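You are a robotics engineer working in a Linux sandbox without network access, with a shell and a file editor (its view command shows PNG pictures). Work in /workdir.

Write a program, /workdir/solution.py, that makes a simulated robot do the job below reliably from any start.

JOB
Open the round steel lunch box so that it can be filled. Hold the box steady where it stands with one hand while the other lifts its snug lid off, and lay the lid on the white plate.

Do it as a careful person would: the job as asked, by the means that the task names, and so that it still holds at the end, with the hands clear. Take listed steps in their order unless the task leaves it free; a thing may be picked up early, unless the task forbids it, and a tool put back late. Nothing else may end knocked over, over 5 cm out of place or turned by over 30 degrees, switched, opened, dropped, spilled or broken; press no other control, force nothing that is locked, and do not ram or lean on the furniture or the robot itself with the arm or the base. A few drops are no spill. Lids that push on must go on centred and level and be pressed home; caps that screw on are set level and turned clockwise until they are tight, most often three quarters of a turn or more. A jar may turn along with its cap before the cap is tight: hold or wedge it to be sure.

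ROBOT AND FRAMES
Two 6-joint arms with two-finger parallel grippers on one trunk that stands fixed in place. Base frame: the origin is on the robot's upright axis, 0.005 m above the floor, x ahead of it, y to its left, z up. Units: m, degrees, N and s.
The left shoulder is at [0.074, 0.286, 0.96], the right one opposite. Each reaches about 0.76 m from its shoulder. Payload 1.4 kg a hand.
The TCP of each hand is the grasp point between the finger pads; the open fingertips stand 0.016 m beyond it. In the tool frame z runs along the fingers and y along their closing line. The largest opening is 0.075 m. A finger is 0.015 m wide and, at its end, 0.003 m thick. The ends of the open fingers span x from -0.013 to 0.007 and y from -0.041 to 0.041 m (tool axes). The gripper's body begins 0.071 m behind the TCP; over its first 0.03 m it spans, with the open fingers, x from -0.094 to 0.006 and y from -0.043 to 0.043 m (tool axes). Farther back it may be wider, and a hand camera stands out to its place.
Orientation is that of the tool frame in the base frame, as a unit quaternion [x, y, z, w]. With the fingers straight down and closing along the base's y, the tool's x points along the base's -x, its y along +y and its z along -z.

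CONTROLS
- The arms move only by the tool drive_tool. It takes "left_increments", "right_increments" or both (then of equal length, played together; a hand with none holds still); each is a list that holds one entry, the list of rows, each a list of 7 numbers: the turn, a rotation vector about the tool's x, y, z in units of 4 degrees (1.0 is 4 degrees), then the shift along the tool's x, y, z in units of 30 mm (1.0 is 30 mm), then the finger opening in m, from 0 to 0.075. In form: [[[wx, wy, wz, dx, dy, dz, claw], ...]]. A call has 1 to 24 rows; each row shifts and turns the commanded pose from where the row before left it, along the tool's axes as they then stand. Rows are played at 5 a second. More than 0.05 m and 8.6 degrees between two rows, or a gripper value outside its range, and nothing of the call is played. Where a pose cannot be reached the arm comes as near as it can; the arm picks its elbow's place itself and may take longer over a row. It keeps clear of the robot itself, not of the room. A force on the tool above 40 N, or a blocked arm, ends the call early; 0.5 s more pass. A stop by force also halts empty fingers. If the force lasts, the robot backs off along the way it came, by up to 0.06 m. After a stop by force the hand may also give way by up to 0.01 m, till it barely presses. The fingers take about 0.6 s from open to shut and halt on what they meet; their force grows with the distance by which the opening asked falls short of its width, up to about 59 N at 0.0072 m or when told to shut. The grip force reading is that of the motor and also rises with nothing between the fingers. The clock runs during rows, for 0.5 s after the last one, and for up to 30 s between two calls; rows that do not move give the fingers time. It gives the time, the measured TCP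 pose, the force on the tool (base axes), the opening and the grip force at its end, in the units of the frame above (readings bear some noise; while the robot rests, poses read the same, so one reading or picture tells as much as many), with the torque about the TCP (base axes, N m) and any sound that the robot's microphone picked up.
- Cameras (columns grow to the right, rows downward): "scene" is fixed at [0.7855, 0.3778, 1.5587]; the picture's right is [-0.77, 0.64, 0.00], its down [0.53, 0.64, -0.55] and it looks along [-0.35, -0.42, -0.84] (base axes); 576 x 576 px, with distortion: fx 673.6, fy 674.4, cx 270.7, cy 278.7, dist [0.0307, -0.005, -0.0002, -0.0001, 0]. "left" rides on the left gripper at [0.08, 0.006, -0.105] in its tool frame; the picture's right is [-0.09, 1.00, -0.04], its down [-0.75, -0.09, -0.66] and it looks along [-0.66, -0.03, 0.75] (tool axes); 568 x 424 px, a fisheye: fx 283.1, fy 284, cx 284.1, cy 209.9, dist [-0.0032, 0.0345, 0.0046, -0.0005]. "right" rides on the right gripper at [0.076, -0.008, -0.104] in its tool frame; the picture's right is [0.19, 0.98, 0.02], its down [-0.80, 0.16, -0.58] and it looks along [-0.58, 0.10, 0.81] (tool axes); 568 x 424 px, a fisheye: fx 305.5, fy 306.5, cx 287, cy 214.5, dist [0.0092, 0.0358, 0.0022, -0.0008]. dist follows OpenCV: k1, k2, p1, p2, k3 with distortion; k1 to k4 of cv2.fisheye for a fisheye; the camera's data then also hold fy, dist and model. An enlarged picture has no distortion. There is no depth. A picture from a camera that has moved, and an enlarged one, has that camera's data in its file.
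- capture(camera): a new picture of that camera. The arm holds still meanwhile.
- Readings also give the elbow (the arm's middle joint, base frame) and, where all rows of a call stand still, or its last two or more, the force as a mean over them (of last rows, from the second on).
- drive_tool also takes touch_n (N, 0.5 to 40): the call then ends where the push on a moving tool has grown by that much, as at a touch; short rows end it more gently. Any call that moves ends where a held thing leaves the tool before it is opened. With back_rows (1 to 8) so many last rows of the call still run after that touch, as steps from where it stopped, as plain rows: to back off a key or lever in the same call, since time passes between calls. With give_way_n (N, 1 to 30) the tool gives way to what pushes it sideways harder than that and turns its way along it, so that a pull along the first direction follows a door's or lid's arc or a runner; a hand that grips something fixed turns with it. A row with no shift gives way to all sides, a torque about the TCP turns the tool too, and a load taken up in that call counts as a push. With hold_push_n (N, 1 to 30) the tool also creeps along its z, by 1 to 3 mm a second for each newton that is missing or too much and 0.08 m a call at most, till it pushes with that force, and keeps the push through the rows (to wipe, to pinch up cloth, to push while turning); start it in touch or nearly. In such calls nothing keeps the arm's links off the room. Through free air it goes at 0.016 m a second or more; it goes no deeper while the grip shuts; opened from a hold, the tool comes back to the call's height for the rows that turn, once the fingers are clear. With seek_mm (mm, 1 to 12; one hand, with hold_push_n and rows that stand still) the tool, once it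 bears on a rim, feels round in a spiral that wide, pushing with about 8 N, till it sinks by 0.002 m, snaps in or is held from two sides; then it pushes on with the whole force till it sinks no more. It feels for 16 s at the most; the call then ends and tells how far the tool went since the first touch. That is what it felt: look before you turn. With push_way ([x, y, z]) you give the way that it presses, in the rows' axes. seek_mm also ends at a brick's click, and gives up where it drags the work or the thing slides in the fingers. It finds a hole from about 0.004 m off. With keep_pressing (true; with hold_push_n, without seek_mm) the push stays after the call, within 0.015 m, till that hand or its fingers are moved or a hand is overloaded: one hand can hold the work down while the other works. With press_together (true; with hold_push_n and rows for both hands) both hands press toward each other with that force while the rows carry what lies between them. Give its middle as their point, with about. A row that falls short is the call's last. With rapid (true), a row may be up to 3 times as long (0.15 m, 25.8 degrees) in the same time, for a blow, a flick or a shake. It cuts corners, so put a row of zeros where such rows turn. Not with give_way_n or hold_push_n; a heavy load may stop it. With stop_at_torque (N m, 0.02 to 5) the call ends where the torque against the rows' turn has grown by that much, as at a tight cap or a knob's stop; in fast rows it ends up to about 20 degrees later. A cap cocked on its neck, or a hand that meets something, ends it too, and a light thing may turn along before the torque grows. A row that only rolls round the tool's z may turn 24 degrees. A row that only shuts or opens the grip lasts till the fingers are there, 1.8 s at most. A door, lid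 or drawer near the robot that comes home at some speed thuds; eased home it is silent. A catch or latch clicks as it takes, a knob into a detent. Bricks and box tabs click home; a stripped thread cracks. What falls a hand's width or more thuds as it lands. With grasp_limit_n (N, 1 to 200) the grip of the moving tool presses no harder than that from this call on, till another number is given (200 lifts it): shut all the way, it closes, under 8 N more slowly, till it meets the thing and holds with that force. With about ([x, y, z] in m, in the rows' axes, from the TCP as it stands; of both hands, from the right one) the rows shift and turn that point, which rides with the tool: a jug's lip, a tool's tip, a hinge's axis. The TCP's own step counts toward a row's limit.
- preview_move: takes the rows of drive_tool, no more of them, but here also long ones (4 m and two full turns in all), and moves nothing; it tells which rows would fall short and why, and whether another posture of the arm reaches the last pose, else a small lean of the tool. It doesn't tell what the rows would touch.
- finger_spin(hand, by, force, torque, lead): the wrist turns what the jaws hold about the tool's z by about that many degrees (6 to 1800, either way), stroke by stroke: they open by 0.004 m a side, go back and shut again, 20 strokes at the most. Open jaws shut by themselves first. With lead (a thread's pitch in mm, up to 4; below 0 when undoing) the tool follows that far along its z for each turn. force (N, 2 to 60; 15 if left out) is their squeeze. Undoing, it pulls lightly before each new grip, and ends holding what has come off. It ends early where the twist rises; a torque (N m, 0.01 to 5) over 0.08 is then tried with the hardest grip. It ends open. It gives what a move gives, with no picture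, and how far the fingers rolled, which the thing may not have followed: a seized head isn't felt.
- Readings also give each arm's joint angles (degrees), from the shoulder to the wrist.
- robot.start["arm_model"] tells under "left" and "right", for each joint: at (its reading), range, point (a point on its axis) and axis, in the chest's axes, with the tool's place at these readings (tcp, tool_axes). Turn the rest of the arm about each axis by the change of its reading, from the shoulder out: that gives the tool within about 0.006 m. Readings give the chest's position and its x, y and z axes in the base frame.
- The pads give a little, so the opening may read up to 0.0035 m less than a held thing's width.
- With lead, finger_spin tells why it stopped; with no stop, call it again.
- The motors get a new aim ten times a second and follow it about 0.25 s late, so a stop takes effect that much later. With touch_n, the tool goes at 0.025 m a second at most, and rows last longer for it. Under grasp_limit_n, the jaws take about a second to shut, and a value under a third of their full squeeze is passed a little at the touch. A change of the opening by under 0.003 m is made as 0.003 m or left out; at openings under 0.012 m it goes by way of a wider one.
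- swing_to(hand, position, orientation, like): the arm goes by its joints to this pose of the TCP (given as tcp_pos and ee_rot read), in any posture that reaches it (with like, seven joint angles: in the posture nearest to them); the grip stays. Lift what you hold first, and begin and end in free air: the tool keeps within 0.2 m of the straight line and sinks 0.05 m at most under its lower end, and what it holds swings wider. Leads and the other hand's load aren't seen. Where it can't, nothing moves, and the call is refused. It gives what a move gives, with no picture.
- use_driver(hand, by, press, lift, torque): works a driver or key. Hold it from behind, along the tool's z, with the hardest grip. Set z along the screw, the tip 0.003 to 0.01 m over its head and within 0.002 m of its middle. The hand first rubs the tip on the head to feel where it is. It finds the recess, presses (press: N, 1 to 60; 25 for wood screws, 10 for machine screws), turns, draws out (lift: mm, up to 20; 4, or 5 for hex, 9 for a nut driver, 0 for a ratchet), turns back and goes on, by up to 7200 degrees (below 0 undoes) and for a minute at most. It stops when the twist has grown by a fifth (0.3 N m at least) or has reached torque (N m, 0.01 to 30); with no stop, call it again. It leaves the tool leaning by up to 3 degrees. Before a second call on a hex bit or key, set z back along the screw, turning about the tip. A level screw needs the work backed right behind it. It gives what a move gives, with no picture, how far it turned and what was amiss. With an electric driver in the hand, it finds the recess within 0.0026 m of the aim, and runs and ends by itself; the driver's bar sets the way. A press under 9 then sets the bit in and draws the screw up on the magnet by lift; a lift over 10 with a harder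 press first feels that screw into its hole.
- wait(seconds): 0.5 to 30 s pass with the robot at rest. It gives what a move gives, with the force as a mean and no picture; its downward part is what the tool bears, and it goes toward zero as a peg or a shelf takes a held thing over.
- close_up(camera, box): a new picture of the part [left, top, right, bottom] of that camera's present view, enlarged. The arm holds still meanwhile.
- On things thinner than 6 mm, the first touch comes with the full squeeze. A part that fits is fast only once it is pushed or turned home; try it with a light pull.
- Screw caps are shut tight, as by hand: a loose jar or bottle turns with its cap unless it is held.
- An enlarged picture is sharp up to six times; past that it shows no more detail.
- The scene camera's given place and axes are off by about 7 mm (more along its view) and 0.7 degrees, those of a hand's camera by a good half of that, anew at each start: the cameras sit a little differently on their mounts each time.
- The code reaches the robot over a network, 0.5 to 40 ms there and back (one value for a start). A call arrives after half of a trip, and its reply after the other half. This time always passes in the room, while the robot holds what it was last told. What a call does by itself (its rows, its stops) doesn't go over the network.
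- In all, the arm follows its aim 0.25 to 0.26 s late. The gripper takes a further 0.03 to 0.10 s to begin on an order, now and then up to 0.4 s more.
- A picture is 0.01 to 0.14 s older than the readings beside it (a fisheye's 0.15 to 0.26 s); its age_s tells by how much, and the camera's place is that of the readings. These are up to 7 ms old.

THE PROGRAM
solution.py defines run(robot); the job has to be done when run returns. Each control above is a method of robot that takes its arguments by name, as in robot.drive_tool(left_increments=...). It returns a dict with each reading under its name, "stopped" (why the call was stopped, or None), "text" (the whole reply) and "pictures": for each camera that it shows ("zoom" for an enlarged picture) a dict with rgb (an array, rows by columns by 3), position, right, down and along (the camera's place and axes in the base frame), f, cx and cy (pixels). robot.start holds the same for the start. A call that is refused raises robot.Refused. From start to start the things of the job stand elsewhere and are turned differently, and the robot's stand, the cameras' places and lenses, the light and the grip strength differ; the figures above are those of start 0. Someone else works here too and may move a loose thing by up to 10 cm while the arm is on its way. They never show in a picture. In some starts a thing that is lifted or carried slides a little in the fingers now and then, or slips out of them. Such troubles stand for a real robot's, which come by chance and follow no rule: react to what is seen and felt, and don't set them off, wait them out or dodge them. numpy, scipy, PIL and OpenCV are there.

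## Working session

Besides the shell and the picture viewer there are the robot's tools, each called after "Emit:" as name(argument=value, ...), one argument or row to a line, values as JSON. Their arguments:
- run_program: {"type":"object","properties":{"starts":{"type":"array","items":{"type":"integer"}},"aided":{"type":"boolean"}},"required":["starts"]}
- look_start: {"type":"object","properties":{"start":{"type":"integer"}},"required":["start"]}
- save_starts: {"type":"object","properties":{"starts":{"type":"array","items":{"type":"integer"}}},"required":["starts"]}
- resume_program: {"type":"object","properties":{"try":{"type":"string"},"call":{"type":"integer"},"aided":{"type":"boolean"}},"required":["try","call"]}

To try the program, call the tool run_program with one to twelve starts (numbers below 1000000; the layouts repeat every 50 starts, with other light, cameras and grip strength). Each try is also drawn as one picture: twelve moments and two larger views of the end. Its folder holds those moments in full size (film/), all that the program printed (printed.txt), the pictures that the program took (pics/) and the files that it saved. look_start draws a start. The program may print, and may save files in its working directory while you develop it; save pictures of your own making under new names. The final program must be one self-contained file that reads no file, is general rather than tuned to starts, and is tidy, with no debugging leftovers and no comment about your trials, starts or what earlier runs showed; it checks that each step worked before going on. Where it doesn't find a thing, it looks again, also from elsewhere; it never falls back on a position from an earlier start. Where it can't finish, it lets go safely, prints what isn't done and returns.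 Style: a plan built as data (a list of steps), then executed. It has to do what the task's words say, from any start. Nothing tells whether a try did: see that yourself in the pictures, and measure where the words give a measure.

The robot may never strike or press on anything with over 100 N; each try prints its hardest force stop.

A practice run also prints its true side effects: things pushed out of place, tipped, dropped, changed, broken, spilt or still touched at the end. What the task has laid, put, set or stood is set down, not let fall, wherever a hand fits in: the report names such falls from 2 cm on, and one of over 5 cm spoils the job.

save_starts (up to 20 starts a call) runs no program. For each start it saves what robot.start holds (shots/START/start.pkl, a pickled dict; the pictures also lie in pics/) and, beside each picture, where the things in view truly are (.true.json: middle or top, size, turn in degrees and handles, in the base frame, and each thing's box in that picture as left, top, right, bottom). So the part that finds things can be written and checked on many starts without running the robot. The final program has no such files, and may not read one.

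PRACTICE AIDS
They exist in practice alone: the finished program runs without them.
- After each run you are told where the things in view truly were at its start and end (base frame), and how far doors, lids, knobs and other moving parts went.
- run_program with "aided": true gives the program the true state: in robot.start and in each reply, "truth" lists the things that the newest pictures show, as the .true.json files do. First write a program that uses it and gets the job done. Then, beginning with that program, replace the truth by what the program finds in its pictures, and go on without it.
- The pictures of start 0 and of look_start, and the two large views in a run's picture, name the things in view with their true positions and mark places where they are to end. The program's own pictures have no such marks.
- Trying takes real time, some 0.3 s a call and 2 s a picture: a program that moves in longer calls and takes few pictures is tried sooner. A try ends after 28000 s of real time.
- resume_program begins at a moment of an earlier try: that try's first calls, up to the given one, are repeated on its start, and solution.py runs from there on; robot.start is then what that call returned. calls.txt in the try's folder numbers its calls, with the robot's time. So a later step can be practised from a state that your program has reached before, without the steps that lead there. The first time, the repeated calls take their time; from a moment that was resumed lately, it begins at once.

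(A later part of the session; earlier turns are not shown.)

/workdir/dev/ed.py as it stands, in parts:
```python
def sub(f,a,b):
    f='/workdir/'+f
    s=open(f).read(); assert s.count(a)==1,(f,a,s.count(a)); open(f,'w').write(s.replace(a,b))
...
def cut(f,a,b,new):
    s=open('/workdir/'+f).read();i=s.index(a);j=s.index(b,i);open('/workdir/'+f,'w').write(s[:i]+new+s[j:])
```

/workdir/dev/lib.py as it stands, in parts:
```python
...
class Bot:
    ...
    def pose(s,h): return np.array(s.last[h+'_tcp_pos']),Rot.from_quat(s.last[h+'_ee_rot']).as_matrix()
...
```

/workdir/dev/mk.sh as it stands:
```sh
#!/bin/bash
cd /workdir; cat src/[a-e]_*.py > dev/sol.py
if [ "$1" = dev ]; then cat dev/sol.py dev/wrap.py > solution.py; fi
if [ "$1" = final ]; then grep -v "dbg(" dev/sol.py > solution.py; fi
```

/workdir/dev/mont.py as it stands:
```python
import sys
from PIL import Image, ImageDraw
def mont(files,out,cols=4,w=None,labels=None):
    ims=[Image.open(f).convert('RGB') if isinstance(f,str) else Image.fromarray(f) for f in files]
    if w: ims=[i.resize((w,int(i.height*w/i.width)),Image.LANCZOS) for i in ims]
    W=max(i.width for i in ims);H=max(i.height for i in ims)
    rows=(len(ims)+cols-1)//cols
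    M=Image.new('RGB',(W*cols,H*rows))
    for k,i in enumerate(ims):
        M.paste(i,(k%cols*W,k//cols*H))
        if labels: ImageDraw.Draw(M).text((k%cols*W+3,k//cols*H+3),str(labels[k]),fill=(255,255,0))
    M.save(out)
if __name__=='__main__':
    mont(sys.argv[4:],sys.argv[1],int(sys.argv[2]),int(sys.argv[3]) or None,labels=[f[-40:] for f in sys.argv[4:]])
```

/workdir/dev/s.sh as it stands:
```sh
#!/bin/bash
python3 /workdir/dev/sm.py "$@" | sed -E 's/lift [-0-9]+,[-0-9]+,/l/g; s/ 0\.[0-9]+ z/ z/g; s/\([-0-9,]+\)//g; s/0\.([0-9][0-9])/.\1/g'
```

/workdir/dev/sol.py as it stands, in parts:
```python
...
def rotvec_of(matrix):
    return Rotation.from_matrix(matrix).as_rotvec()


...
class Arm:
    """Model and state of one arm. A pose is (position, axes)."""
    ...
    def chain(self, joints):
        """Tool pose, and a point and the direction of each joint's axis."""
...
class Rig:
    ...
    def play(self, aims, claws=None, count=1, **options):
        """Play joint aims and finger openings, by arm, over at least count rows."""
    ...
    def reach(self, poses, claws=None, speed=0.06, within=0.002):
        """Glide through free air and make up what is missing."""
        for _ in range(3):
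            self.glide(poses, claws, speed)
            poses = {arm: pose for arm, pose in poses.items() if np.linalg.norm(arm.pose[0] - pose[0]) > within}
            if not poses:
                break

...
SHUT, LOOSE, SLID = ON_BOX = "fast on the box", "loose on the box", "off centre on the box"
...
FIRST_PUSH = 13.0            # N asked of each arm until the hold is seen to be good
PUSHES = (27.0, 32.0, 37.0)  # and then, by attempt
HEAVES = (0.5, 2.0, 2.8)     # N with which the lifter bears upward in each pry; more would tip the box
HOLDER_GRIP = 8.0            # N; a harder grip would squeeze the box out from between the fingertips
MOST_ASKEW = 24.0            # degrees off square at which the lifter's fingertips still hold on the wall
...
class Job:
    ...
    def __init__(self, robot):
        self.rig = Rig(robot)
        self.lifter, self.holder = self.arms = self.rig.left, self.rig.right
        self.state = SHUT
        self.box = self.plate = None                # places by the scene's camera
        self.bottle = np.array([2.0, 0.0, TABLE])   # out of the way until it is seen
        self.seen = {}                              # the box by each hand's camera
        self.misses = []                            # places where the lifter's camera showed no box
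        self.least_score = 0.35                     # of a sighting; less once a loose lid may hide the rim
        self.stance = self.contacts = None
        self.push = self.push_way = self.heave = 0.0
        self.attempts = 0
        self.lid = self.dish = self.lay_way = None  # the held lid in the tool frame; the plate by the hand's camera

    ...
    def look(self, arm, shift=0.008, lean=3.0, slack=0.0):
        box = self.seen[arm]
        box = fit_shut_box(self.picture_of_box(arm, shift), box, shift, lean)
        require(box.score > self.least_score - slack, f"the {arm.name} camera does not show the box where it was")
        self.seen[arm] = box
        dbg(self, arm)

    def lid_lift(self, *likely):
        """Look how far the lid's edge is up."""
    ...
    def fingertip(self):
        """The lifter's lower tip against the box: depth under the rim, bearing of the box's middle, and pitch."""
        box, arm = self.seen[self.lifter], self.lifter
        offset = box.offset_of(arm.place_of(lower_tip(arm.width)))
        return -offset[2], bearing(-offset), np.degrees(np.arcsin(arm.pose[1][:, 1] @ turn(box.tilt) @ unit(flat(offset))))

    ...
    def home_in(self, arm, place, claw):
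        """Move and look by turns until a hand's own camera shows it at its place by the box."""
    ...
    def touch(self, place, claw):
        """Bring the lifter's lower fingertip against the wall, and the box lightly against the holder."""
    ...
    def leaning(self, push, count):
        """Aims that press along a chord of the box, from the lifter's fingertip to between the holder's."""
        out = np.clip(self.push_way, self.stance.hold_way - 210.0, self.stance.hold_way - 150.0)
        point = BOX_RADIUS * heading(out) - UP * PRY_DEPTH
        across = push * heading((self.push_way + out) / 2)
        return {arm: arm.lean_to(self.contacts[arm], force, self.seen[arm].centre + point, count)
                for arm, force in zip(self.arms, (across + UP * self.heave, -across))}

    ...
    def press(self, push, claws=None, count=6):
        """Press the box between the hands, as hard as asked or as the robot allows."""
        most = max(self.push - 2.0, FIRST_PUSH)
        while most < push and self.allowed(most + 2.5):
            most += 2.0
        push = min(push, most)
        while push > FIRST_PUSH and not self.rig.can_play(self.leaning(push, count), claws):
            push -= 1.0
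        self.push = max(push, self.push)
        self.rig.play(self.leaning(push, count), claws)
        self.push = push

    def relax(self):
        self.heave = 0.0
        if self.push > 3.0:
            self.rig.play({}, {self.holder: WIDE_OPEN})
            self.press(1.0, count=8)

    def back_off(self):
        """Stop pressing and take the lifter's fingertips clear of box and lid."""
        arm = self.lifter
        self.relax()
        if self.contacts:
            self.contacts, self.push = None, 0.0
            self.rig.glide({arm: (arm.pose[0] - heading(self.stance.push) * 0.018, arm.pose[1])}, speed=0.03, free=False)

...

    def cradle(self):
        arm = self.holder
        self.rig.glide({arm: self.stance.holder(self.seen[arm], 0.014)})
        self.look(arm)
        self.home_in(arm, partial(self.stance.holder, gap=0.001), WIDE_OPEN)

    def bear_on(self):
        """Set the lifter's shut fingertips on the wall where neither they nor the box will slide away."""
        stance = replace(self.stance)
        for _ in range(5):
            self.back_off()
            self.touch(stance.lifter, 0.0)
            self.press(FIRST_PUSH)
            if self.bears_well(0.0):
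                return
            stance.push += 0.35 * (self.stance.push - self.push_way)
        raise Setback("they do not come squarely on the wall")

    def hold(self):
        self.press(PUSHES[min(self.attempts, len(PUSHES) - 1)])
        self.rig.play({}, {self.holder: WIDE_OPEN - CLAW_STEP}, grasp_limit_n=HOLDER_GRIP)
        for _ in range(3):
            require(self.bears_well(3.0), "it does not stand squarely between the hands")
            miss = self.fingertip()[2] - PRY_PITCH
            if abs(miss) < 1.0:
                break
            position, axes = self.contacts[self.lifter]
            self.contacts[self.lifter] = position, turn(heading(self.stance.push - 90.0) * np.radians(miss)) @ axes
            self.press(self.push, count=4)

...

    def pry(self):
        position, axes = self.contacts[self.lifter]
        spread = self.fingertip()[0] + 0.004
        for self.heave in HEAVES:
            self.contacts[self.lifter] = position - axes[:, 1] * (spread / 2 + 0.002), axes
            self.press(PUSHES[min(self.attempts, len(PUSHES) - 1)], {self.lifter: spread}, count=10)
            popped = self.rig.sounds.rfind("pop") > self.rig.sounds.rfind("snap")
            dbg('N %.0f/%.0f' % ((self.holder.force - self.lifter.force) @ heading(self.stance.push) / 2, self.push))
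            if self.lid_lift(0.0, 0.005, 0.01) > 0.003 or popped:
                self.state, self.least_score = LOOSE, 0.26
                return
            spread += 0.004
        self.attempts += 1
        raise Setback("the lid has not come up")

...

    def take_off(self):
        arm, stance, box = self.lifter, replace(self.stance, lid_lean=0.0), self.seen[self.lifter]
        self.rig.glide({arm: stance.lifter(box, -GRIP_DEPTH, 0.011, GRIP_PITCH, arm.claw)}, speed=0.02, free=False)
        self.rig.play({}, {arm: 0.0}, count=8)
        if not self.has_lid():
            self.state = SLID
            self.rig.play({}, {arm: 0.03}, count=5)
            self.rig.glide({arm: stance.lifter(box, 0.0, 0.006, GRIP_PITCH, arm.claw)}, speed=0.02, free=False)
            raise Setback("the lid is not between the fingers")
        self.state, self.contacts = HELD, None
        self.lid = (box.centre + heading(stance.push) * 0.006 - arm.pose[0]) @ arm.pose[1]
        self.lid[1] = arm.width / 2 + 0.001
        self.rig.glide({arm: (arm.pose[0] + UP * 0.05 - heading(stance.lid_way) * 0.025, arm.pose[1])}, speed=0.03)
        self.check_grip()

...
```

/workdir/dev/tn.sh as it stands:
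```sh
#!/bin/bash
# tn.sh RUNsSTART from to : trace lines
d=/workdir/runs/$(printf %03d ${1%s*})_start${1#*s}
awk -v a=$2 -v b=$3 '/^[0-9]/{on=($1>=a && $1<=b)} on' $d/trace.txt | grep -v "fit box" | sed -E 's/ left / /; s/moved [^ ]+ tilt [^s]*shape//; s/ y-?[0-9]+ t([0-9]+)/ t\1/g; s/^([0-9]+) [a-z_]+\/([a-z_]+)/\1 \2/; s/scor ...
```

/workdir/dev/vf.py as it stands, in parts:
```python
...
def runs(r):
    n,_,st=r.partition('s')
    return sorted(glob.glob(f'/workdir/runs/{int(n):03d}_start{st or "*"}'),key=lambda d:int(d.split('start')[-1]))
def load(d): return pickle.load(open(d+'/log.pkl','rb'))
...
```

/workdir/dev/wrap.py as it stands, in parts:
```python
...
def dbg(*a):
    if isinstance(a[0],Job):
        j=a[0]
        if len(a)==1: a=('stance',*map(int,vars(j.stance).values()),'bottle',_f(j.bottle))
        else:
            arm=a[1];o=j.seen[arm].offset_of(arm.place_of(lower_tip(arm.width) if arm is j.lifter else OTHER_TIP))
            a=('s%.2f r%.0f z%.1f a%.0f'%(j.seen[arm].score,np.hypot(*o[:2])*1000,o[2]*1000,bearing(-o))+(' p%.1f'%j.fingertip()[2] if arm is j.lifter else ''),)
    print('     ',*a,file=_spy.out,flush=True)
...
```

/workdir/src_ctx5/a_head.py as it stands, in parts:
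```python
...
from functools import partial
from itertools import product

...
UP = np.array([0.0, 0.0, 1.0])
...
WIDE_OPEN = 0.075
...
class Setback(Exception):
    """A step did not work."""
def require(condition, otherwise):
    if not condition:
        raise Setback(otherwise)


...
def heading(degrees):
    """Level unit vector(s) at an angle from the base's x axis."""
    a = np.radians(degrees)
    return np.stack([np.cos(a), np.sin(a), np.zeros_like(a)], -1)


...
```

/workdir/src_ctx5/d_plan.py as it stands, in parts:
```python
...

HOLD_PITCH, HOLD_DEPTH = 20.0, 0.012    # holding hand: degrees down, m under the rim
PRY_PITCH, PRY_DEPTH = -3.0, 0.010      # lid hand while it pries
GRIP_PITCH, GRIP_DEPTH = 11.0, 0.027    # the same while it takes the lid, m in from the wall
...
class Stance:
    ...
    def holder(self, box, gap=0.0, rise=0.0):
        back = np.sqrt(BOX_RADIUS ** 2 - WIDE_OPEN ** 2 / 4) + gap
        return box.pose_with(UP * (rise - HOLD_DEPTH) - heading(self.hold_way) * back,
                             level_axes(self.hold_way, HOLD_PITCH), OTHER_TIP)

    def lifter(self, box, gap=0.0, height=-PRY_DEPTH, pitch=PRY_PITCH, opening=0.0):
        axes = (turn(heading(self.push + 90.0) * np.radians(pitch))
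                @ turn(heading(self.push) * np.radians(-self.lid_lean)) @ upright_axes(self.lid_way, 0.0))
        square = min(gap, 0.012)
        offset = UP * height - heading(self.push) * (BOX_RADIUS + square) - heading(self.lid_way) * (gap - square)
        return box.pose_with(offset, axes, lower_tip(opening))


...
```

View /workdir/dev/m1.png

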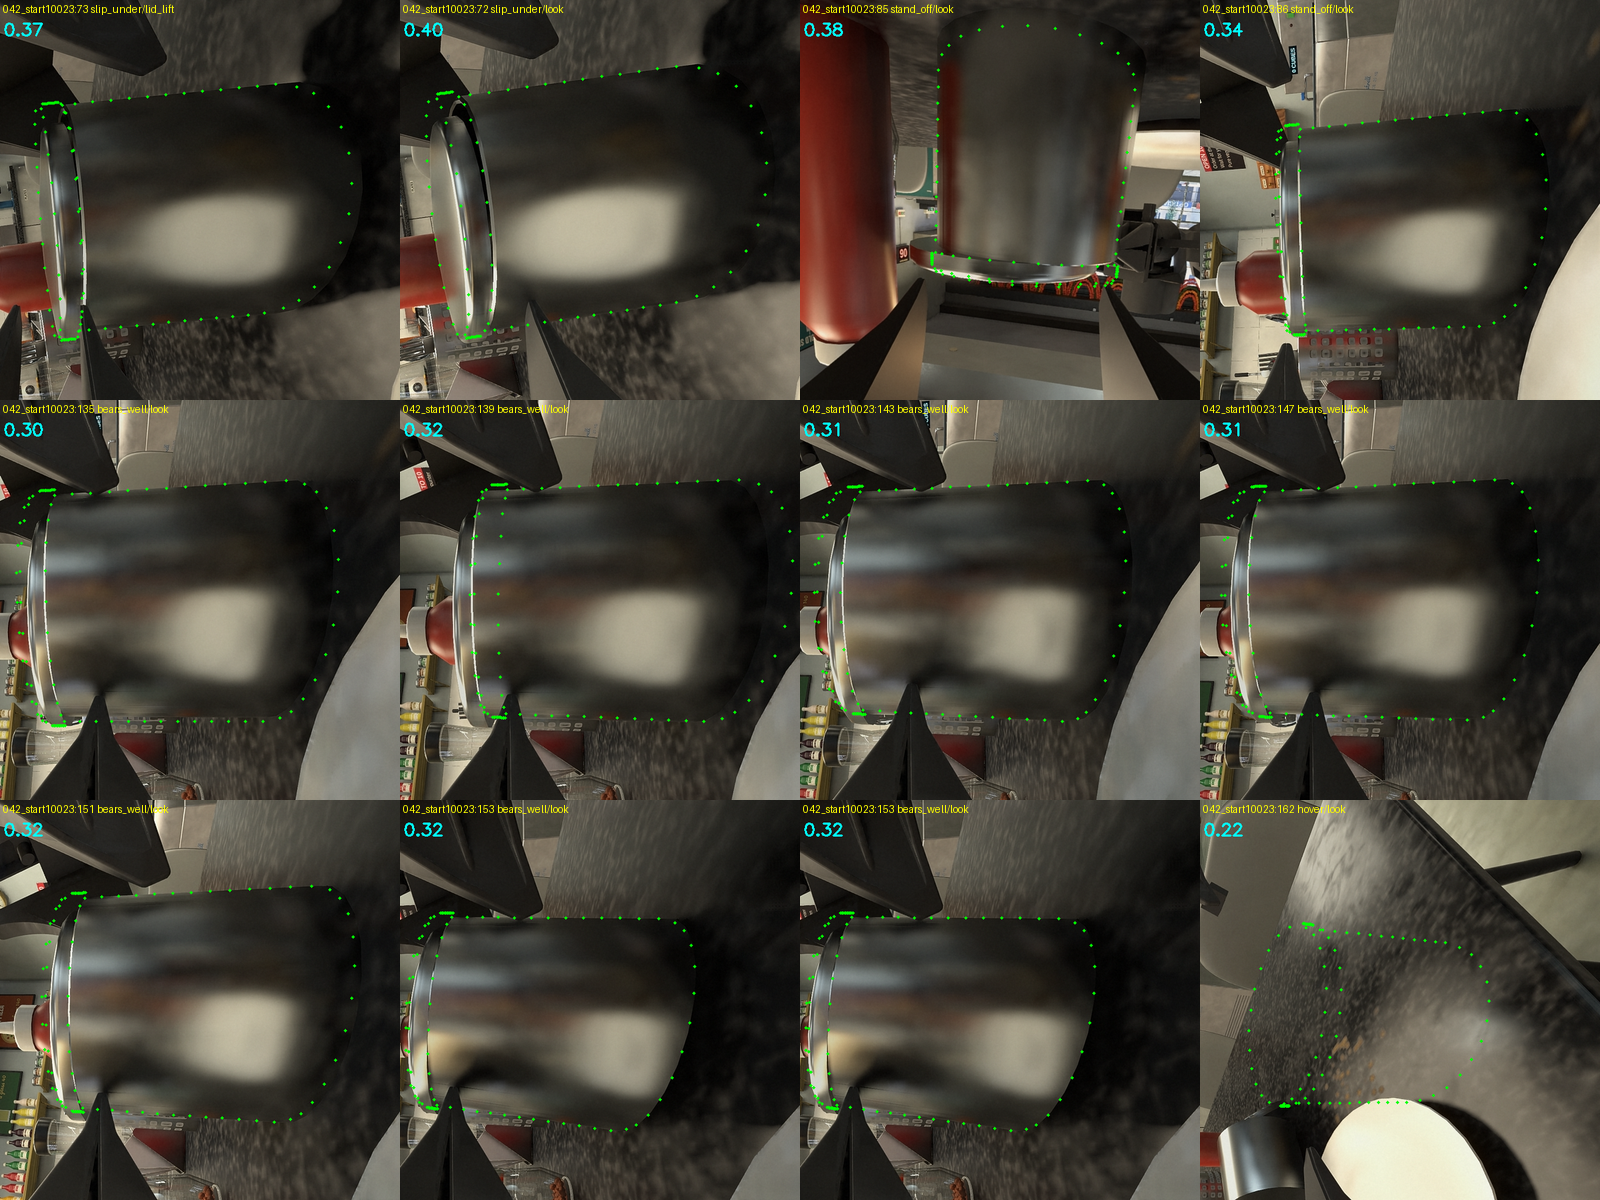

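```bash
cd /workdir && bash dev/tn.sh 42s10023 507 545 R | cut -c1-150; grep -l "snap" runs/*/texts.txt | tr '\n' ' '
```

```text
507 press L 698,49,822 F -7,2,3 w0.0 g43 | R 674,-76,812 F 0,-1,0 w75.1 g0 
509 press L 695,44,822 F 6,10,-3 w0.0 g43 | R 673,-69,813 F -6,-13,2 w75.1 g0 
510 look PIC 151 | s0.32 r57 z-12.4 a-77 p-5.9 | N 10/13 | askew 20/35
519 press L 690,37,823 F -6,20,4 w0.0 g43 | R 674,-66,813 F 7,-20,1 w75.1 g0 
521 hold L 692,38,824 F 2,18,-1 w0.0 g42 | R 674,-66,813 F 10,-18,0 w73.1 g6 
522 look PIC 152 | s0.32 r50 z-9.9 a-78 p-4.0 | N 18/23 | askew 20/35
526 press L 693,31,842 F -0,17,-1 w0.0 g43 | R 674,-67,812 F -4,-20,1 w73.1 g7 
527 look PIC 153 | s0.32 r53 z-11.4 a-77 p-9.5 | N 18/23 | askew 19/36
529 relax L 691,24,856 F 2,16,0 w0.0 g42 | R 672,-67,808 F -2,-19,1 w73.1 g6 
531 press L 702,42,858 F 5,-2,1 w0.0 g43 | R 669,-73,802 F 2,2,-1 w75.1 g0 
533 back_off L 698,62,862 F 12,-2,-6 w0.0 g42 | R 669,-73,802 F -1,0,-1 w75.1 g0 
535 withdraw L 676,96,864 F 7,-1,-4 w0.0 g43 | R 656,-108,798 F 8,1,-3 w75.1 g0 
537 withdraw L 676,96,957 F 6,-1,-3 w0.0 g43 | R 657,-106,951 F -9,-1,-1 w75.1 g0 
538 park L 253,96,989 F 3,-2,-2 w0.0 g42 | R 657,-106,952 F -3,-0,-0 w75.1 g0 
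539 park L 254,95,991 F 1,1,-2 w0.0 g42 | R 284,-178,995 F 6,1,2 w75.1 g0 
540 track_bottle PIC 154 scene 
541 track_bottle PIC 155 
542 track_bottle PIC 156 right | bottle [ 0.775 -0.075  0.745]
543 search PIC 157 scene | plate [0.568 0.152 0.764] 0.56734926
544 search PIC 158 scene | box [ 0.741 -0.033  0.845] 0.21583918
runs/027_start1/texts.txt runs/027_start5/texts.txt runs/027_start9/texts.txt 
```

```bash
cd /workdir && cat dev/ed.py && python3 - <<'E'
import sys;sys.path.insert(0,'/workdir/dev')
from ed import *
cut(E,'PUSHES = (27.0','HOLDER_GRIP','''PUSHES = (31.0, 35.0, 35.0)  # and then in each pry
HEAVES = (0.5, 1.5, 2.5)     # N with which the lifter bears upward meanwhile; more would tip the box
''')
sub(E,"        self.attempts = 0\n","        self.remedies = cycle((SLID, SHUT))         # what is supposed, in turn, of a loose lid that will not lift\n")
sub('/workdir/src/a_head.py','import product','import cycle, product')
sub(E,"less once a loose lid may hide the rim","less once a pried lid may hide the rim")
sub(E,'''        self.rig.play(self.leaning(push, count), claws)
        self.push = push
''','''        self.rig.play(self.leaning(push, count), claws)
        self.push = push
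        risen = [arm.pose[0][2] - self.contacts[arm][0][2] for arm in self.arms]
        dbg('slant %.0f' % (1000 * (risen[0] - risen[1])))
        require(push < FIRST_PUSH or risen[0] - risen[1] < 0.008, "the box begins to tip")
''')
sub(E,'''            self.rig.play({}, {self.holder: WIDE_OPEN})
            self.press(1.0, count=8)
''','''            self.press(1.0, {self.holder: WIDE_OPEN}, count=8)
''')
cut(E,'    def cradle(self):','    def bear_on','''    def cradle(self):
        arm = self.holder
        self.home_in(arm, partial(self.stance.holder, gap=0.016), WIDE_OPEN)
        self.rig.reach({arm: self.stance.holder(self.seen[arm], 0.001)}, speed=0.04)

''')
sub(E,'''        self.press(PUSHES[min(self.attempts, len(PUSHES) - 1)])
''','''        self.press(PUSHES[0])
''')
cut(E,'    def pry(self):','    def take_off','''    def has_popped(self):
        return self.rig.sounds.rfind("pop") > self.rig.sounds.rfind("snap")

    def pry(self):
        position, axes = self.contacts[self.lifter]
        spread = self.fingertip()[0] + 0.004
        self.least_score = 0.26
        for push, self.heave in zip(PUSHES, HEAVES):
            self.contacts[self.lifter] = position - axes[:, 1] * (spread / 2 + 0.001), axes
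            self.press(push, {self.lifter: spread}, count=10)
            dbg('N %.0f/%.0f' % ((self.holder.force - self.lifter.force) @ heading(self.stance.push) / 2, self.push))
            if self.lid_lift(0.0, 0.005, 0.01) > 0.003 or self.has_popped():
                self.state = LOOSE
                self.relax()
                self.rig.play({}, {self.lifter: 0.0}, count=4)
                return
            require(self.fingertip()[2] > PRY_PITCH - 3.0, "the box begins to tip")
            spread += 0.004
        raise Setback("the lid has not come up")

    def slip_under(self):
        """Run the lower fingertip up the wall till it has lifted the lid's edge and stands over the rim."""
        arm, stance = self.lifter, replace(self.stance, lid_lean=0.0)
        self.back_off()
        self.touch(partial(stance.lifter, height=-0.009, pitch=GRIP_PITCH, opening=WIDE_OPEN), WIDE_OPEN)
        self.look(arm)
        self.rig.play({}, {arm: max(WIDE_OPEN - 2 * (self.fingertip()[0] + 0.011), 0.026)}, count=10)
        for further in 0.0, 0.006, 0.006:
            if further:
                self.contacts[arm] = self.contacts[arm][0] + UP * further, self.contacts[arm][1]
                self.press(1.0)
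            self.lid_lift(0.0, 0.005, 0.01, 0.015)
            depth, _, pitch = self.fingertip()
            if depth < -0.004:
                return
            if pitch < GRIP_PITCH - 6.0:
                break
        self.state = next(self.remedies) if self.has_popped() else SHUT
        raise Setback("the fingertip has not lifted the lid's edge")

''')
sub('/workdir/src/d_plan.py','HOLD_PITCH, HOLD_DEPTH = 20.0, 0.012 ','HOLD_PITCH, HOLD_DEPTH = 20.0, 0.009 ')
E
bash dev/mk.sh dev; cat dev/t15.py
```

```text
def sub(f,a,b):
    f='/workdir/'+f
    s=open(f).read(); assert s.count(a)==1,(f,a,s.count(a)); open(f,'w').write(s.replace(a,b))
A,B,C,D,E='src/a_head.py','src/b_vision.py','src/c_motion.py','src/d_plan.py','src/e_job.py'
def cut(f,a,b,new):
    s=open('/workdir/'+f).read();i=s.index(a);j=s.index(b,i);open('/workdir/'+f,'w').write(s[:i]+new+s[j:])
# lid state relative to the box after the pop, at the spatula stage
import sys,os
sys.path.insert(0,os.path.dirname(__file__))
from vf import *
for a in sys.argv[1:]:
  for d in runs(a):
    o=[];last=None
    for i,e in enumerate(load(d)):
        T=e['truth']
        if 'lunch box lid' not in T or 'steel lunch box' not in T: continue
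        v=(*np.rint((np.array(T['lunch box lid']['centre'])-T['steel lunch box']['centre'])*1000-[0,0,58]).astype(int).tolist(),T['lunch box lid']['tilt'],T['steel lunch box']['tilt'])
        if abs(v[0])+abs(v[1])>40: break
        if last is None or np.abs(np.subtract(v,last)).max()>1: o.append('%d:%d,%d,%d t%d/%d'%(i,*v));last=v
    print(d.split('/')[-1],' | '.join(o))Traceback (most recent call last):
  File "<stdin>", line 7, in <module>
  File "/workdir/dev/ed.py", line 3, in sub
    s=open(f).read(); assert s.count(a)==1,(f,a,s.count(a)); open(f,'w').write(s.replace(a,b))
      ~~~~^^^
FileNotFoundError: [Errno 2] No such file or directory: '/workdir//workdir/src/a_head.py'
```

Emit:
run_program(
  starts=[7018,10023,23,6017,9020,16,111,206],
  aided=true,
)

```text
start 7018: the program ran to its end; ended at 0 s after 0 calls; force stops 0; side effects: none; picture: runs/048_start7018/film.png
truly, at the start (base frame, m): steel lunch box middle [0.613, 0.069, 0.803], turned -3.0 degrees; snack plate middle [0.499, 0.242, 0.762], turned 2.0 degrees; lunch box lid middle [0.613, 0.069, 0.861], turned -3.0 degrees; nozzle cap middle [0.713, 0.116, 0.94], turned -52.0 degrees
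truly, at the end (base frame, m): steel lunch box middle [0.613, 0.069, 0.803], turned -3.0 degrees; snack plate middle [0.499, 0.242, 0.762], turned 2.0 degrees; lunch box lid middle [0.613, 0.069, 0.861], turned -3.0 degrees; nozzle cap middle [0.713, 0.116, 0.94], turned -52.0 degrees
Traceback (most recent call last):
  File "solution.py", line 1275, in run
    try: _run(_spy)
         ~~~~^^^^^^
  File "solution.py", line 1196, in run
    job = Job(robot)
  File "solution.py", line 834, in __init__
    self.remedies = cycle((SLID, SHUT))         # what is supposed, in turn, of a loose lid that will not lift
                    ^^^^^
NameError: name 'cycle' is not defined

start 10023: the program ran to its end; ended at 0 s after 0 calls; force stops 0; side effects: none; picture: runs/048_start10023/film.png
truly, at the start (base frame, m): steel lunch box middle [0.653, -0.073, 0.79], turned 19.0 degrees; snack plate middle [0.581, 0.138, 0.749], turned -6.0 degrees; lunch box lid middle [0.653, -0.073, 0.848], turned 19.0 degrees
truly, at the end (base frame, m): steel lunch box middle [0.653, -0.073, 0.79], turned 19.0 degrees; snack plate middle [0.581, 0.138, 0.749], turned -6.0 degrees; lunch box lid middle [0.653, -0.073, 0.848], turned 19.0 degrees
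Traceback (most recent call last):
  File "solution.py", line 1275, in run
    try: _run(_spy)
         ~~~~^^^^^^
  File "solution.py", line 1196, in run
    job = Job(robot)
  File "solution.py", line 834, in __init__
    self.remedies = cycle((SLID, SHUT))         # what is supposed, in turn, of a loose lid that will not lift
                    ^^^^^
NameError: name 'cycle' is not defined

start 23: the program ran to its end; ended at 0 s after 0 calls; force stops 0; side effects: none; picture: runs/048_start23/film.png
truly, at the start (base frame, m): steel lunch box middle [0.653, -0.073, 0.79], turned 19.0 degrees; snack plate middle [0.581, 0.138, 0.749], turned -6.0 degrees; lunch box lid middle [0.653, -0.073, 0.848], turned 19.0 degrees
truly, at the end (base frame, m): steel lunch box middle [0.653, -0.073, 0.79], turned 19.0 degrees; snack plate middle [0.581, 0.138, 0.749], turned -6.0 degrees; lunch box lid middle [0.653, -0.073, 0.848], turned 19.0 degrees
Traceback (most recent call last):
  File "solution.py", line 1275, in run
    try: _run(_spy)
         ~~~~^^^^^^
  File "solution.py", line 1196, in run
    job = Job(robot)
  File "solution.py", line 834, in __init__
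    self.remedies = cycle((SLID, SHUT))         # what is supposed, in turn, of a loose lid that will not lift
                    ^^^^^
NameError: name 'cycle' is not defined

start 6017: the program ran to its end; ended at 0 s after 0 calls; force stops 0; side effects: none; picture: runs/048_start6017/film.png
truly, at the start (base frame, m): steel lunch box middle [0.601, 0.026, 0.792], turned 17.0 degrees; snack plate middle [0.506, 0.243, 0.752], turned 0.0 degrees; lunch box lid middle [0.601, 0.026, 0.851], turned 17.0 degrees
truly, at the end (base frame, m): steel lunch box middle [0.601, 0.026, 0.792], turned 17.0 degrees; snack plate middle [0.506, 0.243, 0.752], turned 0.0 degrees; lunch box lid middle [0.601, 0.026, 0.851], turned 17.0 degrees
Traceback (most recent call last):
  File "solution.py", line 1275, in run
    try: _run(_spy)
         ~~~~^^^^^^
  File "solution.py", line 1196, in run
    job = Job(robot)
  File "solution.py", line 834, in __init__
    self.remedies = cycle((SLID, SHUT))         # what is supposed, in turn, of a loose lid that will not lift
                    ^^^^^
NameError: name 'cycle' is not defined

start 9020: the program ran to its end; ended at 0 s after 0 calls; force stops 0; side effects: none; picture: runs/048_start9020/film.png
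truly, at the start (base frame, m): steel lunch box middle [0.675, 0.049, 0.794], turned 174.0 degrees; snack plate middle [0.548, 0.28, 0.754], turned 7.0 degrees; lunch box lid middle [0.675, 0.049, 0.852], turned 174.0 degrees
truly, at the end (base frame, m): steel lunch box middle [0.675, 0.049, 0.794], turned 174.0 degrees; snack plate middle [0.548, 0.28, 0.754], turned 7.0 degrees; lunch box lid middle [0.675, 0.049, 0.852], turned 174.0 degrees
Traceback (most recent call last):
  File "solution.py", line 1275, in run
    try: _run(_spy)
         ~~~~^^^^^^
  File "solution.py", line 1196, in run
    job = Job(robot)
  File "solution.py", line 834, in __init__
    self.remedies = cycle((SLID, SHUT))         # what is supposed, in turn, of a loose lid that will not lift
                    ^^^^^
NameError: name 'cycle' is not defined

start 16: the program ran to its end; ended at 0 s after 0 calls; force stops 0; side effects: none; picture: runs/048_start16/film.png
truly, at the start (base frame, m): steel lunch box middle [0.507, 0.003, 0.803], turned 13.0 degrees; snack plate middle [0.491, 0.203, 0.763], turned 3.0 degrees; lunch box lid middle [0.507, 0.003, 0.861], turned 13.0 degrees
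truly, at the end (base frame, m): steel lunch box middle [0.507, 0.003, 0.803], turned 13.0 degrees; snack plate middle [0.491, 0.203, 0.763], turned 3.0 degrees; lunch box lid middle [0.507, 0.003, 0.861], turned 13.0 degrees
Traceback (most recent call last):
  File "solution.py", line 1275, in run
    try: _run(_spy)
         ~~~~^^^^^^
  File "solution.py", line 1196, in run
    job = Job(robot)
  File "solution.py", line 834, in __init__
    self.remedies = cycle((SLID, SHUT))         # what is supposed, in turn, of a loose lid that will not lift
                    ^^^^^
NameError: name 'cycle' is not defined

start 111: the program ran to its end; ended at 0 s after 0 calls; force stops 0; side effects: none; picture: runs/048_start111/film.png
truly, at the start (base frame, m): steel lunch box middle [0.717, -0.053, 0.799], turned 0.0 degrees; snack plate middle [0.614, 0.139, 0.759], turned -4.0 degrees; lunch box lid middle [0.717, -0.053, 0.858], turned 0.0 degrees
truly, at the end (base frame, m): steel lunch box middle [0.717, -0.053, 0.799], turned 0.0 degrees; snack plate middle [0.614, 0.139, 0.759], turned -4.0 degrees; lunch box lid middle [0.717, -0.053, 0.858], turned 0.0 degrees
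Traceback (most recent call last):
  File "solution.py", line 1275, in run
    try: _run(_spy)
         ~~~~^^^^^^
  File "solution.py", line 1196, in run
    job = Job(robot)
  File "solution.py", line 834, in __init__
    self.remedies = cycle((SLID, SHUT))         # what is supposed, in turn, of a loose lid that will not lift
                    ^^^^^
NameError: name 'cycle' is not defined

start 206: the program ran to its end; ended at 0 s after 0 calls; force stops 0; side effects: none; picture: runs/048_start206/film.png
truly, at the start (base frame, m): steel lunch box middle [0.61, -0.032, 0.797], turned -88.0 degrees; snack plate middle [0.562, 0.249, 0.756], turned 2.0 degrees; lunch box lid middle [0.61, -0.032, 0.855], turned -88.0 degrees
truly, at the end (base frame, m): steel lunch box middle [0.61, -0.032, 0.797], turned -88.0 degrees; snack plate middle [0.562, 0.249, 0.756], turned 2.0 degrees; lunch box lid middle [0.61, -0.032, 0.855], turned -88.0 degrees
Traceback (most recent call last):
  File "solution.py", line 1275, in run
    try: _run(_spy)
         ~~~~^^^^^^
  File "solution.py", line 1196, in run
    job = Job(robot)
  File "solution.py", line 834, in __init__
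    self.remedies = cycle((SLID, SHUT))         # what is supposed, in turn, of a loose lid that will not lift
                    ^^^^^
NameError: name 'cycle' is not defined
```

```bash
cd /workdir && python3 - <<'E'
import sys;sys.path.insert(0,'/workdir/dev')
from ed import *
sub(A,'import product','import cycle, product')
sub(E,"less once a loose lid may hide the rim","less once a pried lid may hide the rim")
sub(E,'''        self.rig.play(self.leaning(push, count), claws)
        self.push = push
''','''        self.rig.play(self.leaning(push, count), claws)
        self.push = push
        risen = [arm.pose[0][2] - self.contacts[arm][0][2] for arm in self.arms]
        dbg('slant %.0f' % (1000 * (risen[0] - risen[1])))
        require(push < FIRST_PUSH or risen[0] - risen[1] < 0.008, "the box begins to tip")
''')
sub(E,'''            self.rig.play({}, {self.holder: WIDE_OPEN})
            self.press(1.0, count=8)
''','''            self.press(1.0, {self.holder: WIDE_OPEN}, count=8)
''')
cut(E,'    def cradle(self):','    def bear_on','''    def cradle(self):
        arm = self.holder
        self.home_in(arm, partial(self.stance.holder, gap=0.016), WIDE_OPEN)
        self.rig.reach({arm: self.stance.holder(self.seen[arm], 0.001)}, speed=0.04)

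''')
sub(E,'''        self.press(PUSHES[min(self.attempts, len(PUSHES) - 1)])
''','''        self.press(PUSHES[0])
''')
cut(E,'    def pry(self):','    def take_off','''    def has_popped(self):
        return self.rig.sounds.rfind("pop") > self.rig.sounds.rfind("snap")

    def pry(self):
        position, axes = self.contacts[self.lifter]
        spread = self.fingertip()[0] + 0.004
        self.least_score = 0.26
        for push, self.heave in zip(PUSHES, HEAVES):
            self.contacts[self.lifter] = position - axes[:, 1] * (spread / 2 + 0.001), axes
            self.press(push, {self.lifter: spread}, count=10)
            dbg('N %.0f/%.0f' % ((self.holder.force - self.lifter.force) @ heading(self.stance.push) / 2, self.push))
            if self.lid_lift(0.0, 0.005, 0.01) > 0.003 or self.has_popped():
                self.state = LOOSE
                self.relax()
                self.rig.play({}, {self.lifter: 0.0}, count=4)
                return
            require(self.fingertip()[2] > PRY_PITCH - 3.0, "the box begins to tip")
            spread += 0.004
        raise Setback("the lid has not come up")

    def slip_under(self):
        """Run the lower fingertip up the wall till it has lifted the lid's edge and stands over the rim."""
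        arm, stance = self.lifter, replace(self.stance, lid_lean=0.0)
        self.back_off()
        self.touch(partial(stance.lifter, height=-0.009, pitch=GRIP_PITCH, opening=WIDE_OPEN), WIDE_OPEN)
        self.look(arm)
        self.rig.play({}, {arm: max(WIDE_OPEN - 2 * (self.fingertip()[0] + 0.011), 0.026)}, count=10)
        for further in 0.0, 0.006, 0.006:
            if further:
                self.contacts[arm] = self.contacts[arm][0] + UP * further, self.contacts[arm][1]
                self.press(1.0)
            self.lid_lift(0.0, 0.005, 0.01, 0.015)
            depth, _, pitch = self.fingertip()
            if depth < -0.004:
                return
            if pitch < GRIP_PITCH - 6.0:
                break
        self.state = next(self.remedies) if self.has_popped() else SHUT
        raise Setback("the fingertip has not lifted the lid's edge")

''')
sub(D,'HOLD_PITCH, HOLD_DEPTH = 20.0, 0.012 ','HOLD_PITCH, HOLD_DEPTH = 20.0, 0.009 ')
E
bash dev/mk.sh dev; python3 -c "
import solution" && echo ok
```

```text
ok
```

Emit:
run_program(
  starts=[7018,10023,23,6017,9020,16,111,206],
  aided=true,
)

```text
start 7018: the program ran to its end; ended at 92 s after 124 calls; force stops 0; side effects: none; picture: runs/049_start7018/film.png
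truly, at the start (base frame, m): steel lunch box middle [0.613, 0.069, 0.803], turned -3.0 degrees; snack plate middle [0.499, 0.242, 0.762], turned 2.0 degrees; lunch box lid middle [0.613, 0.069, 0.861], turned -3.0 degrees; nozzle cap middle [0.713, 0.116, 0.94], turned -52.0 degrees
truly, at the end (base frame, m): steel lunch box middle [0.613, 0.067, 0.803], turned -3.0 degrees; snack plate middle [0.499, 0.242, 0.762], turned 2.0 degrees; lunch box lid middle [0.495, 0.237, 0.764], turned 25.0 degrees; nozzle cap middle [0.713, 0.116, 0.94], turned -52.0 degrees
Done: the box is open and its lid lies on the plate.

start 10023: the program ran to its end; ended at 112 s after 149 calls; force stops 0; side effects: none; picture: runs/049_start10023/film.png
truly, at the start (base frame, m): steel lunch box middle [0.653, -0.073, 0.79], turned 19.0 degrees; snack plate middle [0.581, 0.138, 0.749], turned -6.0 degrees; lunch box lid middle [0.653, -0.073, 0.848], turned 19.0 degrees
truly, at the end (base frame, m): steel lunch box middle [0.656, -0.073, 0.79], turned 23.0 degrees; snack plate middle [0.581, 0.138, 0.749], turned -6.0 degrees; lunch box lid middle [0.587, 0.134, 0.751], turned 56.0 degrees
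Done: the box is open and its lid lies on the plate.

start 23: the program ran to its end; ended at 101 s after 138 calls; force stops 0; side effects: none; picture: runs/049_start23/film.png
truly, at the start (base frame, m): steel lunch box middle [0.653, -0.073, 0.79], turned 19.0 degrees; snack plate middle [0.581, 0.138, 0.749], turned -6.0 degrees; lunch box lid middle [0.653, -0.073, 0.848], turned 19.0 degrees
truly, at the end (base frame, m): steel lunch box middle [0.659, -0.072, 0.79], turned 21.0 degrees; snack plate middle [0.581, 0.138, 0.749], turned -6.0 degrees; lunch box lid middle [0.586, 0.135, 0.751], turned 49.0 degrees
Done: the box is open and its lid lies on the plate.

start 6017: the program ran to its end; ended at 89 s after 117 calls; force stops 0; side effects: none; picture: runs/049_start6017/film.png
truly, at the start (base frame, m): steel lunch box middle [0.601, 0.026, 0.792], turned 17.0 degrees; snack plate middle [0.506, 0.243, 0.752], turned 0.0 degrees; lunch box lid middle [0.601, 0.026, 0.851], turned 17.0 degrees
truly, at the end (base frame, m): steel lunch box middle [0.6, 0.023, 0.792], turned 13.0 degrees; snack plate middle [0.506, 0.243, 0.752], turned 0.0 degrees; lunch box lid middle [0.507, 0.243, 0.754], turned 43.0 degrees
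Done: the box is open and its lid lies on the plate.

start 9020: the program ran to its end; ended at 94 s after 120 calls; force stops 0; side effects: none; picture: runs/049_start9020/film.png
truly, at the start (base frame, m): steel lunch box middle [0.675, 0.049, 0.794], turned 174.0 degrees; snack plate middle [0.548, 0.28, 0.754], turned 7.0 degrees; lunch box lid middle [0.675, 0.049, 0.852], turned 174.0 degrees
truly, at the end (base frame, m): steel lunch box middle [0.677, 0.047, 0.794], turned 176.0 degrees; snack plate middle [0.548, 0.28, 0.754], turned 7.0 degrees; lunch box lid middle [0.547, 0.279, 0.755], turned -160.0 degrees
Done: the box is open and its lid lies on the plate.

start 16: the program ran to its end; ended at 86 s after 116 calls; force stops 0; side effects: none; picture: runs/049_start16/film.png
truly, at the start (base frame, m): steel lunch box middle [0.507, 0.003, 0.803], turned 13.0 degrees; snack plate middle [0.491, 0.203, 0.763], turned 3.0 degrees; lunch box lid middle [0.507, 0.003, 0.861], turned 13.0 degrees
truly, at the end (base frame, m): steel lunch box middle [0.509, 0.001, 0.803], turned 12.0 degrees; snack plate middle [0.491, 0.203, 0.763], turned 3.0 degrees; lunch box lid middle [0.491, 0.203, 0.764], turned 36.0 degrees
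Done: the box is open and its lid lies on the plate.

start 111: the program ran to its end; ended at 139 s after 171 calls; force stops 0; side effects: none; picture: runs/049_start111/film.png
truly, at the start (base frame, m): steel lunch box middle [0.717, -0.053, 0.799], turned 0.0 degrees; snack plate middle [0.614, 0.139, 0.759], turned -4.0 degrees; lunch box lid middle [0.717, -0.053, 0.858], turned 0.0 degrees
truly, at the end (base frame, m): steel lunch box middle [0.716, -0.056, 0.799], turned -6.0 degrees; snack plate middle [0.614, 0.139, 0.759], turned -4.0 degrees; lunch box lid middle [0.614, 0.138, 0.761], turned 8.0 degrees
Done: the box is open and its lid lies on the plate.

start 206: the program ran to its end; ended at 139 s after 186 calls; force stops 0; side effects: none; picture: runs/049_start206/film.png
truly, at the start (base frame, m): steel lunch box middle [0.61, -0.032, 0.797], turned -88.0 degrees; snack plate middle [0.562, 0.249, 0.756], turned 2.0 degrees; lunch box lid middle [0.61, -0.032, 0.855], turned -88.0 degrees
truly, at the end (base frame, m): steel lunch box middle [0.604, -0.03, 0.797], turned -77.0 degrees; snack plate middle [0.562, 0.249, 0.756], turned 2.0 degrees; lunch box lid middle [0.559, 0.247, 0.758], turned -39.0 degrees
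  [stop] 55 pry/press stopped in row 10 (left hand): the arm was blocked (hand on something outside); the comman
Could not pry the lid loose: stopped in row 10 (left hand): the arm was blocked (hand on something outside); the commanded pose is now the measured one
Done: the box is open and its lid lies on the plate.
```

```bash
cd /workdir && bash dev/s.sh 49; python3 dev/t15.py 49; M=all python3 dev/t22.py 49 | tail -n +8; for d in runs/049*; do grep -o "slant.*" $d/trace.txt | cut -c7- | tr '\n' ' '; echo; done
```

```text
16: -90/-76/8/90 H-8.5 N11/13 K15/-4 H-8.3 N26/31 K15/-4 N25/31 l2 z-12.1 | S r57 z-10.0 l11 z9.9 L.47 P.76 L.53 P.62 L.43 onpl.00/.43 min .44
23: -78/-60/0/74 H-13.2 N15/13 K12/32 H-13.0 N21/27 K13/31 N22/29 l5 z-13.1 | S r57 z-4.5 l11 z9.1 L.45 P.69 L.47 P.43 L.36 onpl.00/.36 min .45
111: -68/-50/0/66 H-14.3 N15/13 K17/47 H-11.0 N13/13 K25/42 H-10.7 N15/13 K19/46 H-14.2 N12/13 K22/45 H-14.3 N19/21 K23/45 N11/19 l6 z-14.6 | S r57 z-7.9 l10 z10.0 L.36 P.69 L.49 P.53 L.44 onpl.00/.44 min .39
206: -86/-72/0/84 H-7.8 N11/13 K21/4 H-8.4 N25/29 K21/2 -88/-74/0/84 H-12.6 N11/13 K2/18 H-12.8 N25/31 K2/18 N25/31 l6 z-12.7 | S r56 z-10.2 l11 z11.1 L.50 P.71 L.55 P.56 L.51 onpl.00/.51 min .33
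6017: -86/-72/0/84 H-9.5 N11/13 K15/10 H-9.9 N27/31 K16/9 N26/31 l4 z-11.1 | S r56 z-10.4 l14 z12.7 L.47 P.75 L.52 P.54 L.39 onpl.00/.39 min .44
7018: -82/-68/0/84 H-8.7 N11/13 K18/11 H-8.8 N26/31 K20/9 N26/31 l7 z-9.0 | S r56 z-8.9 l8 z7.6 L.45 P.67 L.50 P.36 L.38 onpl.00/.38 min .45
9020: -80/-62/0/70 H-12.5 N13/13 K20/33 H-12.7 N21/23 K19/33 N20/25 l3 z-15.4 | S r57 z-12.4 l11 z13.0 L.44 P.71 L.53 P.39 L.41 onpl.00/.41 min .46
10023: -78/-60/0/74 H-6.8 N9/13 K24/20 H-10.9 N8/13 K18/28 H-10.6 N26/27 K19/27 H-10.9 N20/27 K19/27 N18/25 l5 z-10.9 | S r56 z-6.5 l10 z10.4 L.47 P.70 L.51 P.59 L.46 onpl.00/.46 min .47
049_start16 0:0,0,0 t0/0 | 19:0,0,2 t1/0 | 23:-1,-4,5 t7/0 | 24:-7,14,54 t14/0
049_start23 0:0,0,0 t0/0 | 19:0,0,3 t4/0 | 20:-1,1,1 t0/0 | 24:1,-2,5 t7/0 | 25:-12,14,61 t16/0
049_start111 0:0,0,1 t0/0 | 29:0,0,3 t3/0 | 30:0,0,2 t0/0 | 34:-1,-6,4 t6/0 | 35:-12,11,47 t15/0
049_start206 0:0,0,0 t0/0 | 35:0,0,3 t2/0 | 36:4,-1,-1 t0/0 | 40:3,-4,4 t6/0 | 41:-12,12,49 t15/0
049_start6017 0:0,0,1 t0/0 | 18:0,0,3 t2/0 | 19:0,0,2 t0/0 | 22:1,-1,6 t8/0 | 23:-9,15,54 t14/0
049_start7018 0:0,0,0 t0/0 | 19:1,0,3 t3/0 | 20:0,0,1 t0/0 | 23:-2,-6,3 t5/0 | 24:-13,11,55 t15/0
049_start9020 0:0,0,0 t0/0 | 19:0,0,2 t1/0 | 24:-1,-2,6 t7/0 | 25:-13,16,52 t14/0
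049_start10023 0:0,0,0 t0/0 | 22:0,0,3 t4/0 | 23:0,0,1 t0/0 | 27:0,-5,5 t7/0 | 28:-18,17,57 t15/0
049s206 -12.8 -2.8 25 2/18 | dz8 rz-2 w16.2 z-12.7 p-3.1
6 13/2.8/N25:-0X
11 14/3.4/N19:0
16 8/3.0/N26:4
17 10/3.8/N27:1
18 9/3.9/N26:0
20 13/3.5/N21:3
23 11/2.9/N20:0 13/3.6/N21:0
1 -2 3 1 -3 -2 -1 -2 1 1 
3 1 -4 2 1 2 3 2 0 -0 -1 -0 -2 -3 1 
0 0 -1 -4 -2 -1 
0 0 -1 -2 -0 -1 -2 -2 7 -2 
-4 -4 -3 -3 7 -1 
-3 -5 -6 -7 -1 -1 
-0 -0 -2 -2 5 1 
-3 -4 -4 -7 -6 -4 
```

```bash
cd /workdir && grep -h "stop\]" runs/0[234]*/printed.txt | cut -c1-140 | sort | uniq -c | tail; grep "^#55" runs/049_start206/texts.txt; bash dev/tn.sh 49s206 44 58 R | cut -c1-170; cat > dev/t24.py <<'E'
import sys;sys.path.insert(0,'/workdir/dev')
from vf import *
st=pickle.load(open(sorted(glob.glob('/workdir/shots/*/start.pkl'))[0],'rb'))
arms={n:Arm(st,n) for n in('left','right')}
for r in sys.argv[1:]:
  for d in runs(r):
    best={}
    for n,name,q0,aims,q1,_ in pickle.load(open(d+'/j.pkl','rb')):
        a=arms[name];p,q=a.chain(aims[-1])[0],a.chain(q1)[0]
        e=(int(1000*np.linalg.norm(p[0]-q[0])),int(np.degrees(np.linalg.norm(rotvec_of(p[1]@q[1].T)))),np.rint(aims[-1]-q1).astype(int).tolist())
        best[name]=max(best.get(name,e),e)
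    print(d.split('/')[-1],best['left'],best['right'])
E
python3 dev/t24.py 49 47 42s7018
```

```text
      1   [stop] 19 press stopped in row 1 (left hand): the arm was blocked (hand on something outside); the command
      1   [stop] 19 pry/press stopped in row 5 (left hand): the arm was blocked (arm near the other arm); the commanded 
      1   [stop] 20 press stopped in row 2 (right hand): the held thing left the tool; the commanded pose is now the
      1   [stop] 21 press stopped in row 3 (left hand): the arm was blocked (hand on something outside); the command
      1   [stop] 232 pry/press stopped in row 10 (left hand): the arm was blocked (arm near the other arm); the commanded
      1   [stop] 37 lift_off stopped in row 6 (left hand): the held thing left the tool; the commanded pose is now the 
      1   [stop] 38 hold stopped in row 1 (right hand): the held thing left the tool; the commanded pose is now the
      1   [stop] 49 hold stopped in row 1 (right hand): the held thing left the tool; the commanded pose is now the
      1   [stop] 55 hold stopped in row 1 (right hand): the held thing left the tool; the commanded pose is now the
      1   [stop] 55 pry/press stopped in row 10 (left hand): the arm was blocked (hand on something outside); the comman
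#55 heard: pop
#55 stops so far: 1
#55 stopped in row 10 (left hand): the arm was blocked (hand on something outside); the commanded pose is now the measured one
47 press L 615,22,839 F 15,24,-6 w0.0 g41 | R 603,-75,840 F 6,-23,1 w75.1 g0 | slant -1
49 hold L 615,22,838 F 8,25,-3 w0.0 g41 | R 603,-74,839 F -1,-25,0 w75.1 g6 
50 look PIC 17 box 608,-34,797 t0 lid 608,-34,855 t0 | s0.53 r58 z-8.4 a-93 p-3.7 | N 25/29 | askew 21/2
55 press L 623,29,841 F -1,2,2 w12.5 g0 | R 605,-86,831 F -6,-2,0 w73.8 g3 stopped in row 10 (left hand): the arm was blocked (hand on something outside); the commanded p
57 press L 620,30,841 F -7,4,2 w12.6 g0 | R 604,-84,836 F 7,-3,-2 w75.0 g0 | slant -2
049_start16 (79, 9, [9, 0, -1, 0, 0, 0]) (100, 17, [9, 0, -2, -6, -9, 0])
049_start23 (108, 9, [9, -3, -2, 0, 0, 0]) (160, 26, [12, 1, 2, 2, -17, 2])
049_start111 (96, 11, [7, -1, -1, 1, -4, 0]) (135, 20, [9, 0, 0, 1, -13, 1])
049_start206 (122, 13, [11, 0, 0, 0, -3, -1]) (151, 24, [12, 0, 0, 3, -15, 1])
049_start6017 (111, 10, [11, -1, 0, 1, 0, -1]) (131, 21, [10, 0, -1, -2, -12, 0])
049_start7018 (108, 14, [10, -1, 0, 1, -4, 0]) (142, 21, [11, 0, -1, -4, -11, 1])
049_start9020 (102, 10, [9, -2, 0, 0, -2, 0]) (153, 24, [10, -1, 0, -1, -15, 1])
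049_start10023 (111, 11, [9, -3, -1, 0, -3, 0]) (148, 23, [11, 1, 1, 4, -14, 1])
047_start7018 (112, 13, [11, -1, 0, 0, -3, 1]) (154, 23, [12, 0, -2, -4, -12, 0])
042_start7018 (109, 11, [11, 0, -1, 1, -1, -1]) (171, 27, [12, -1, -1, -4, -16, 0])
```

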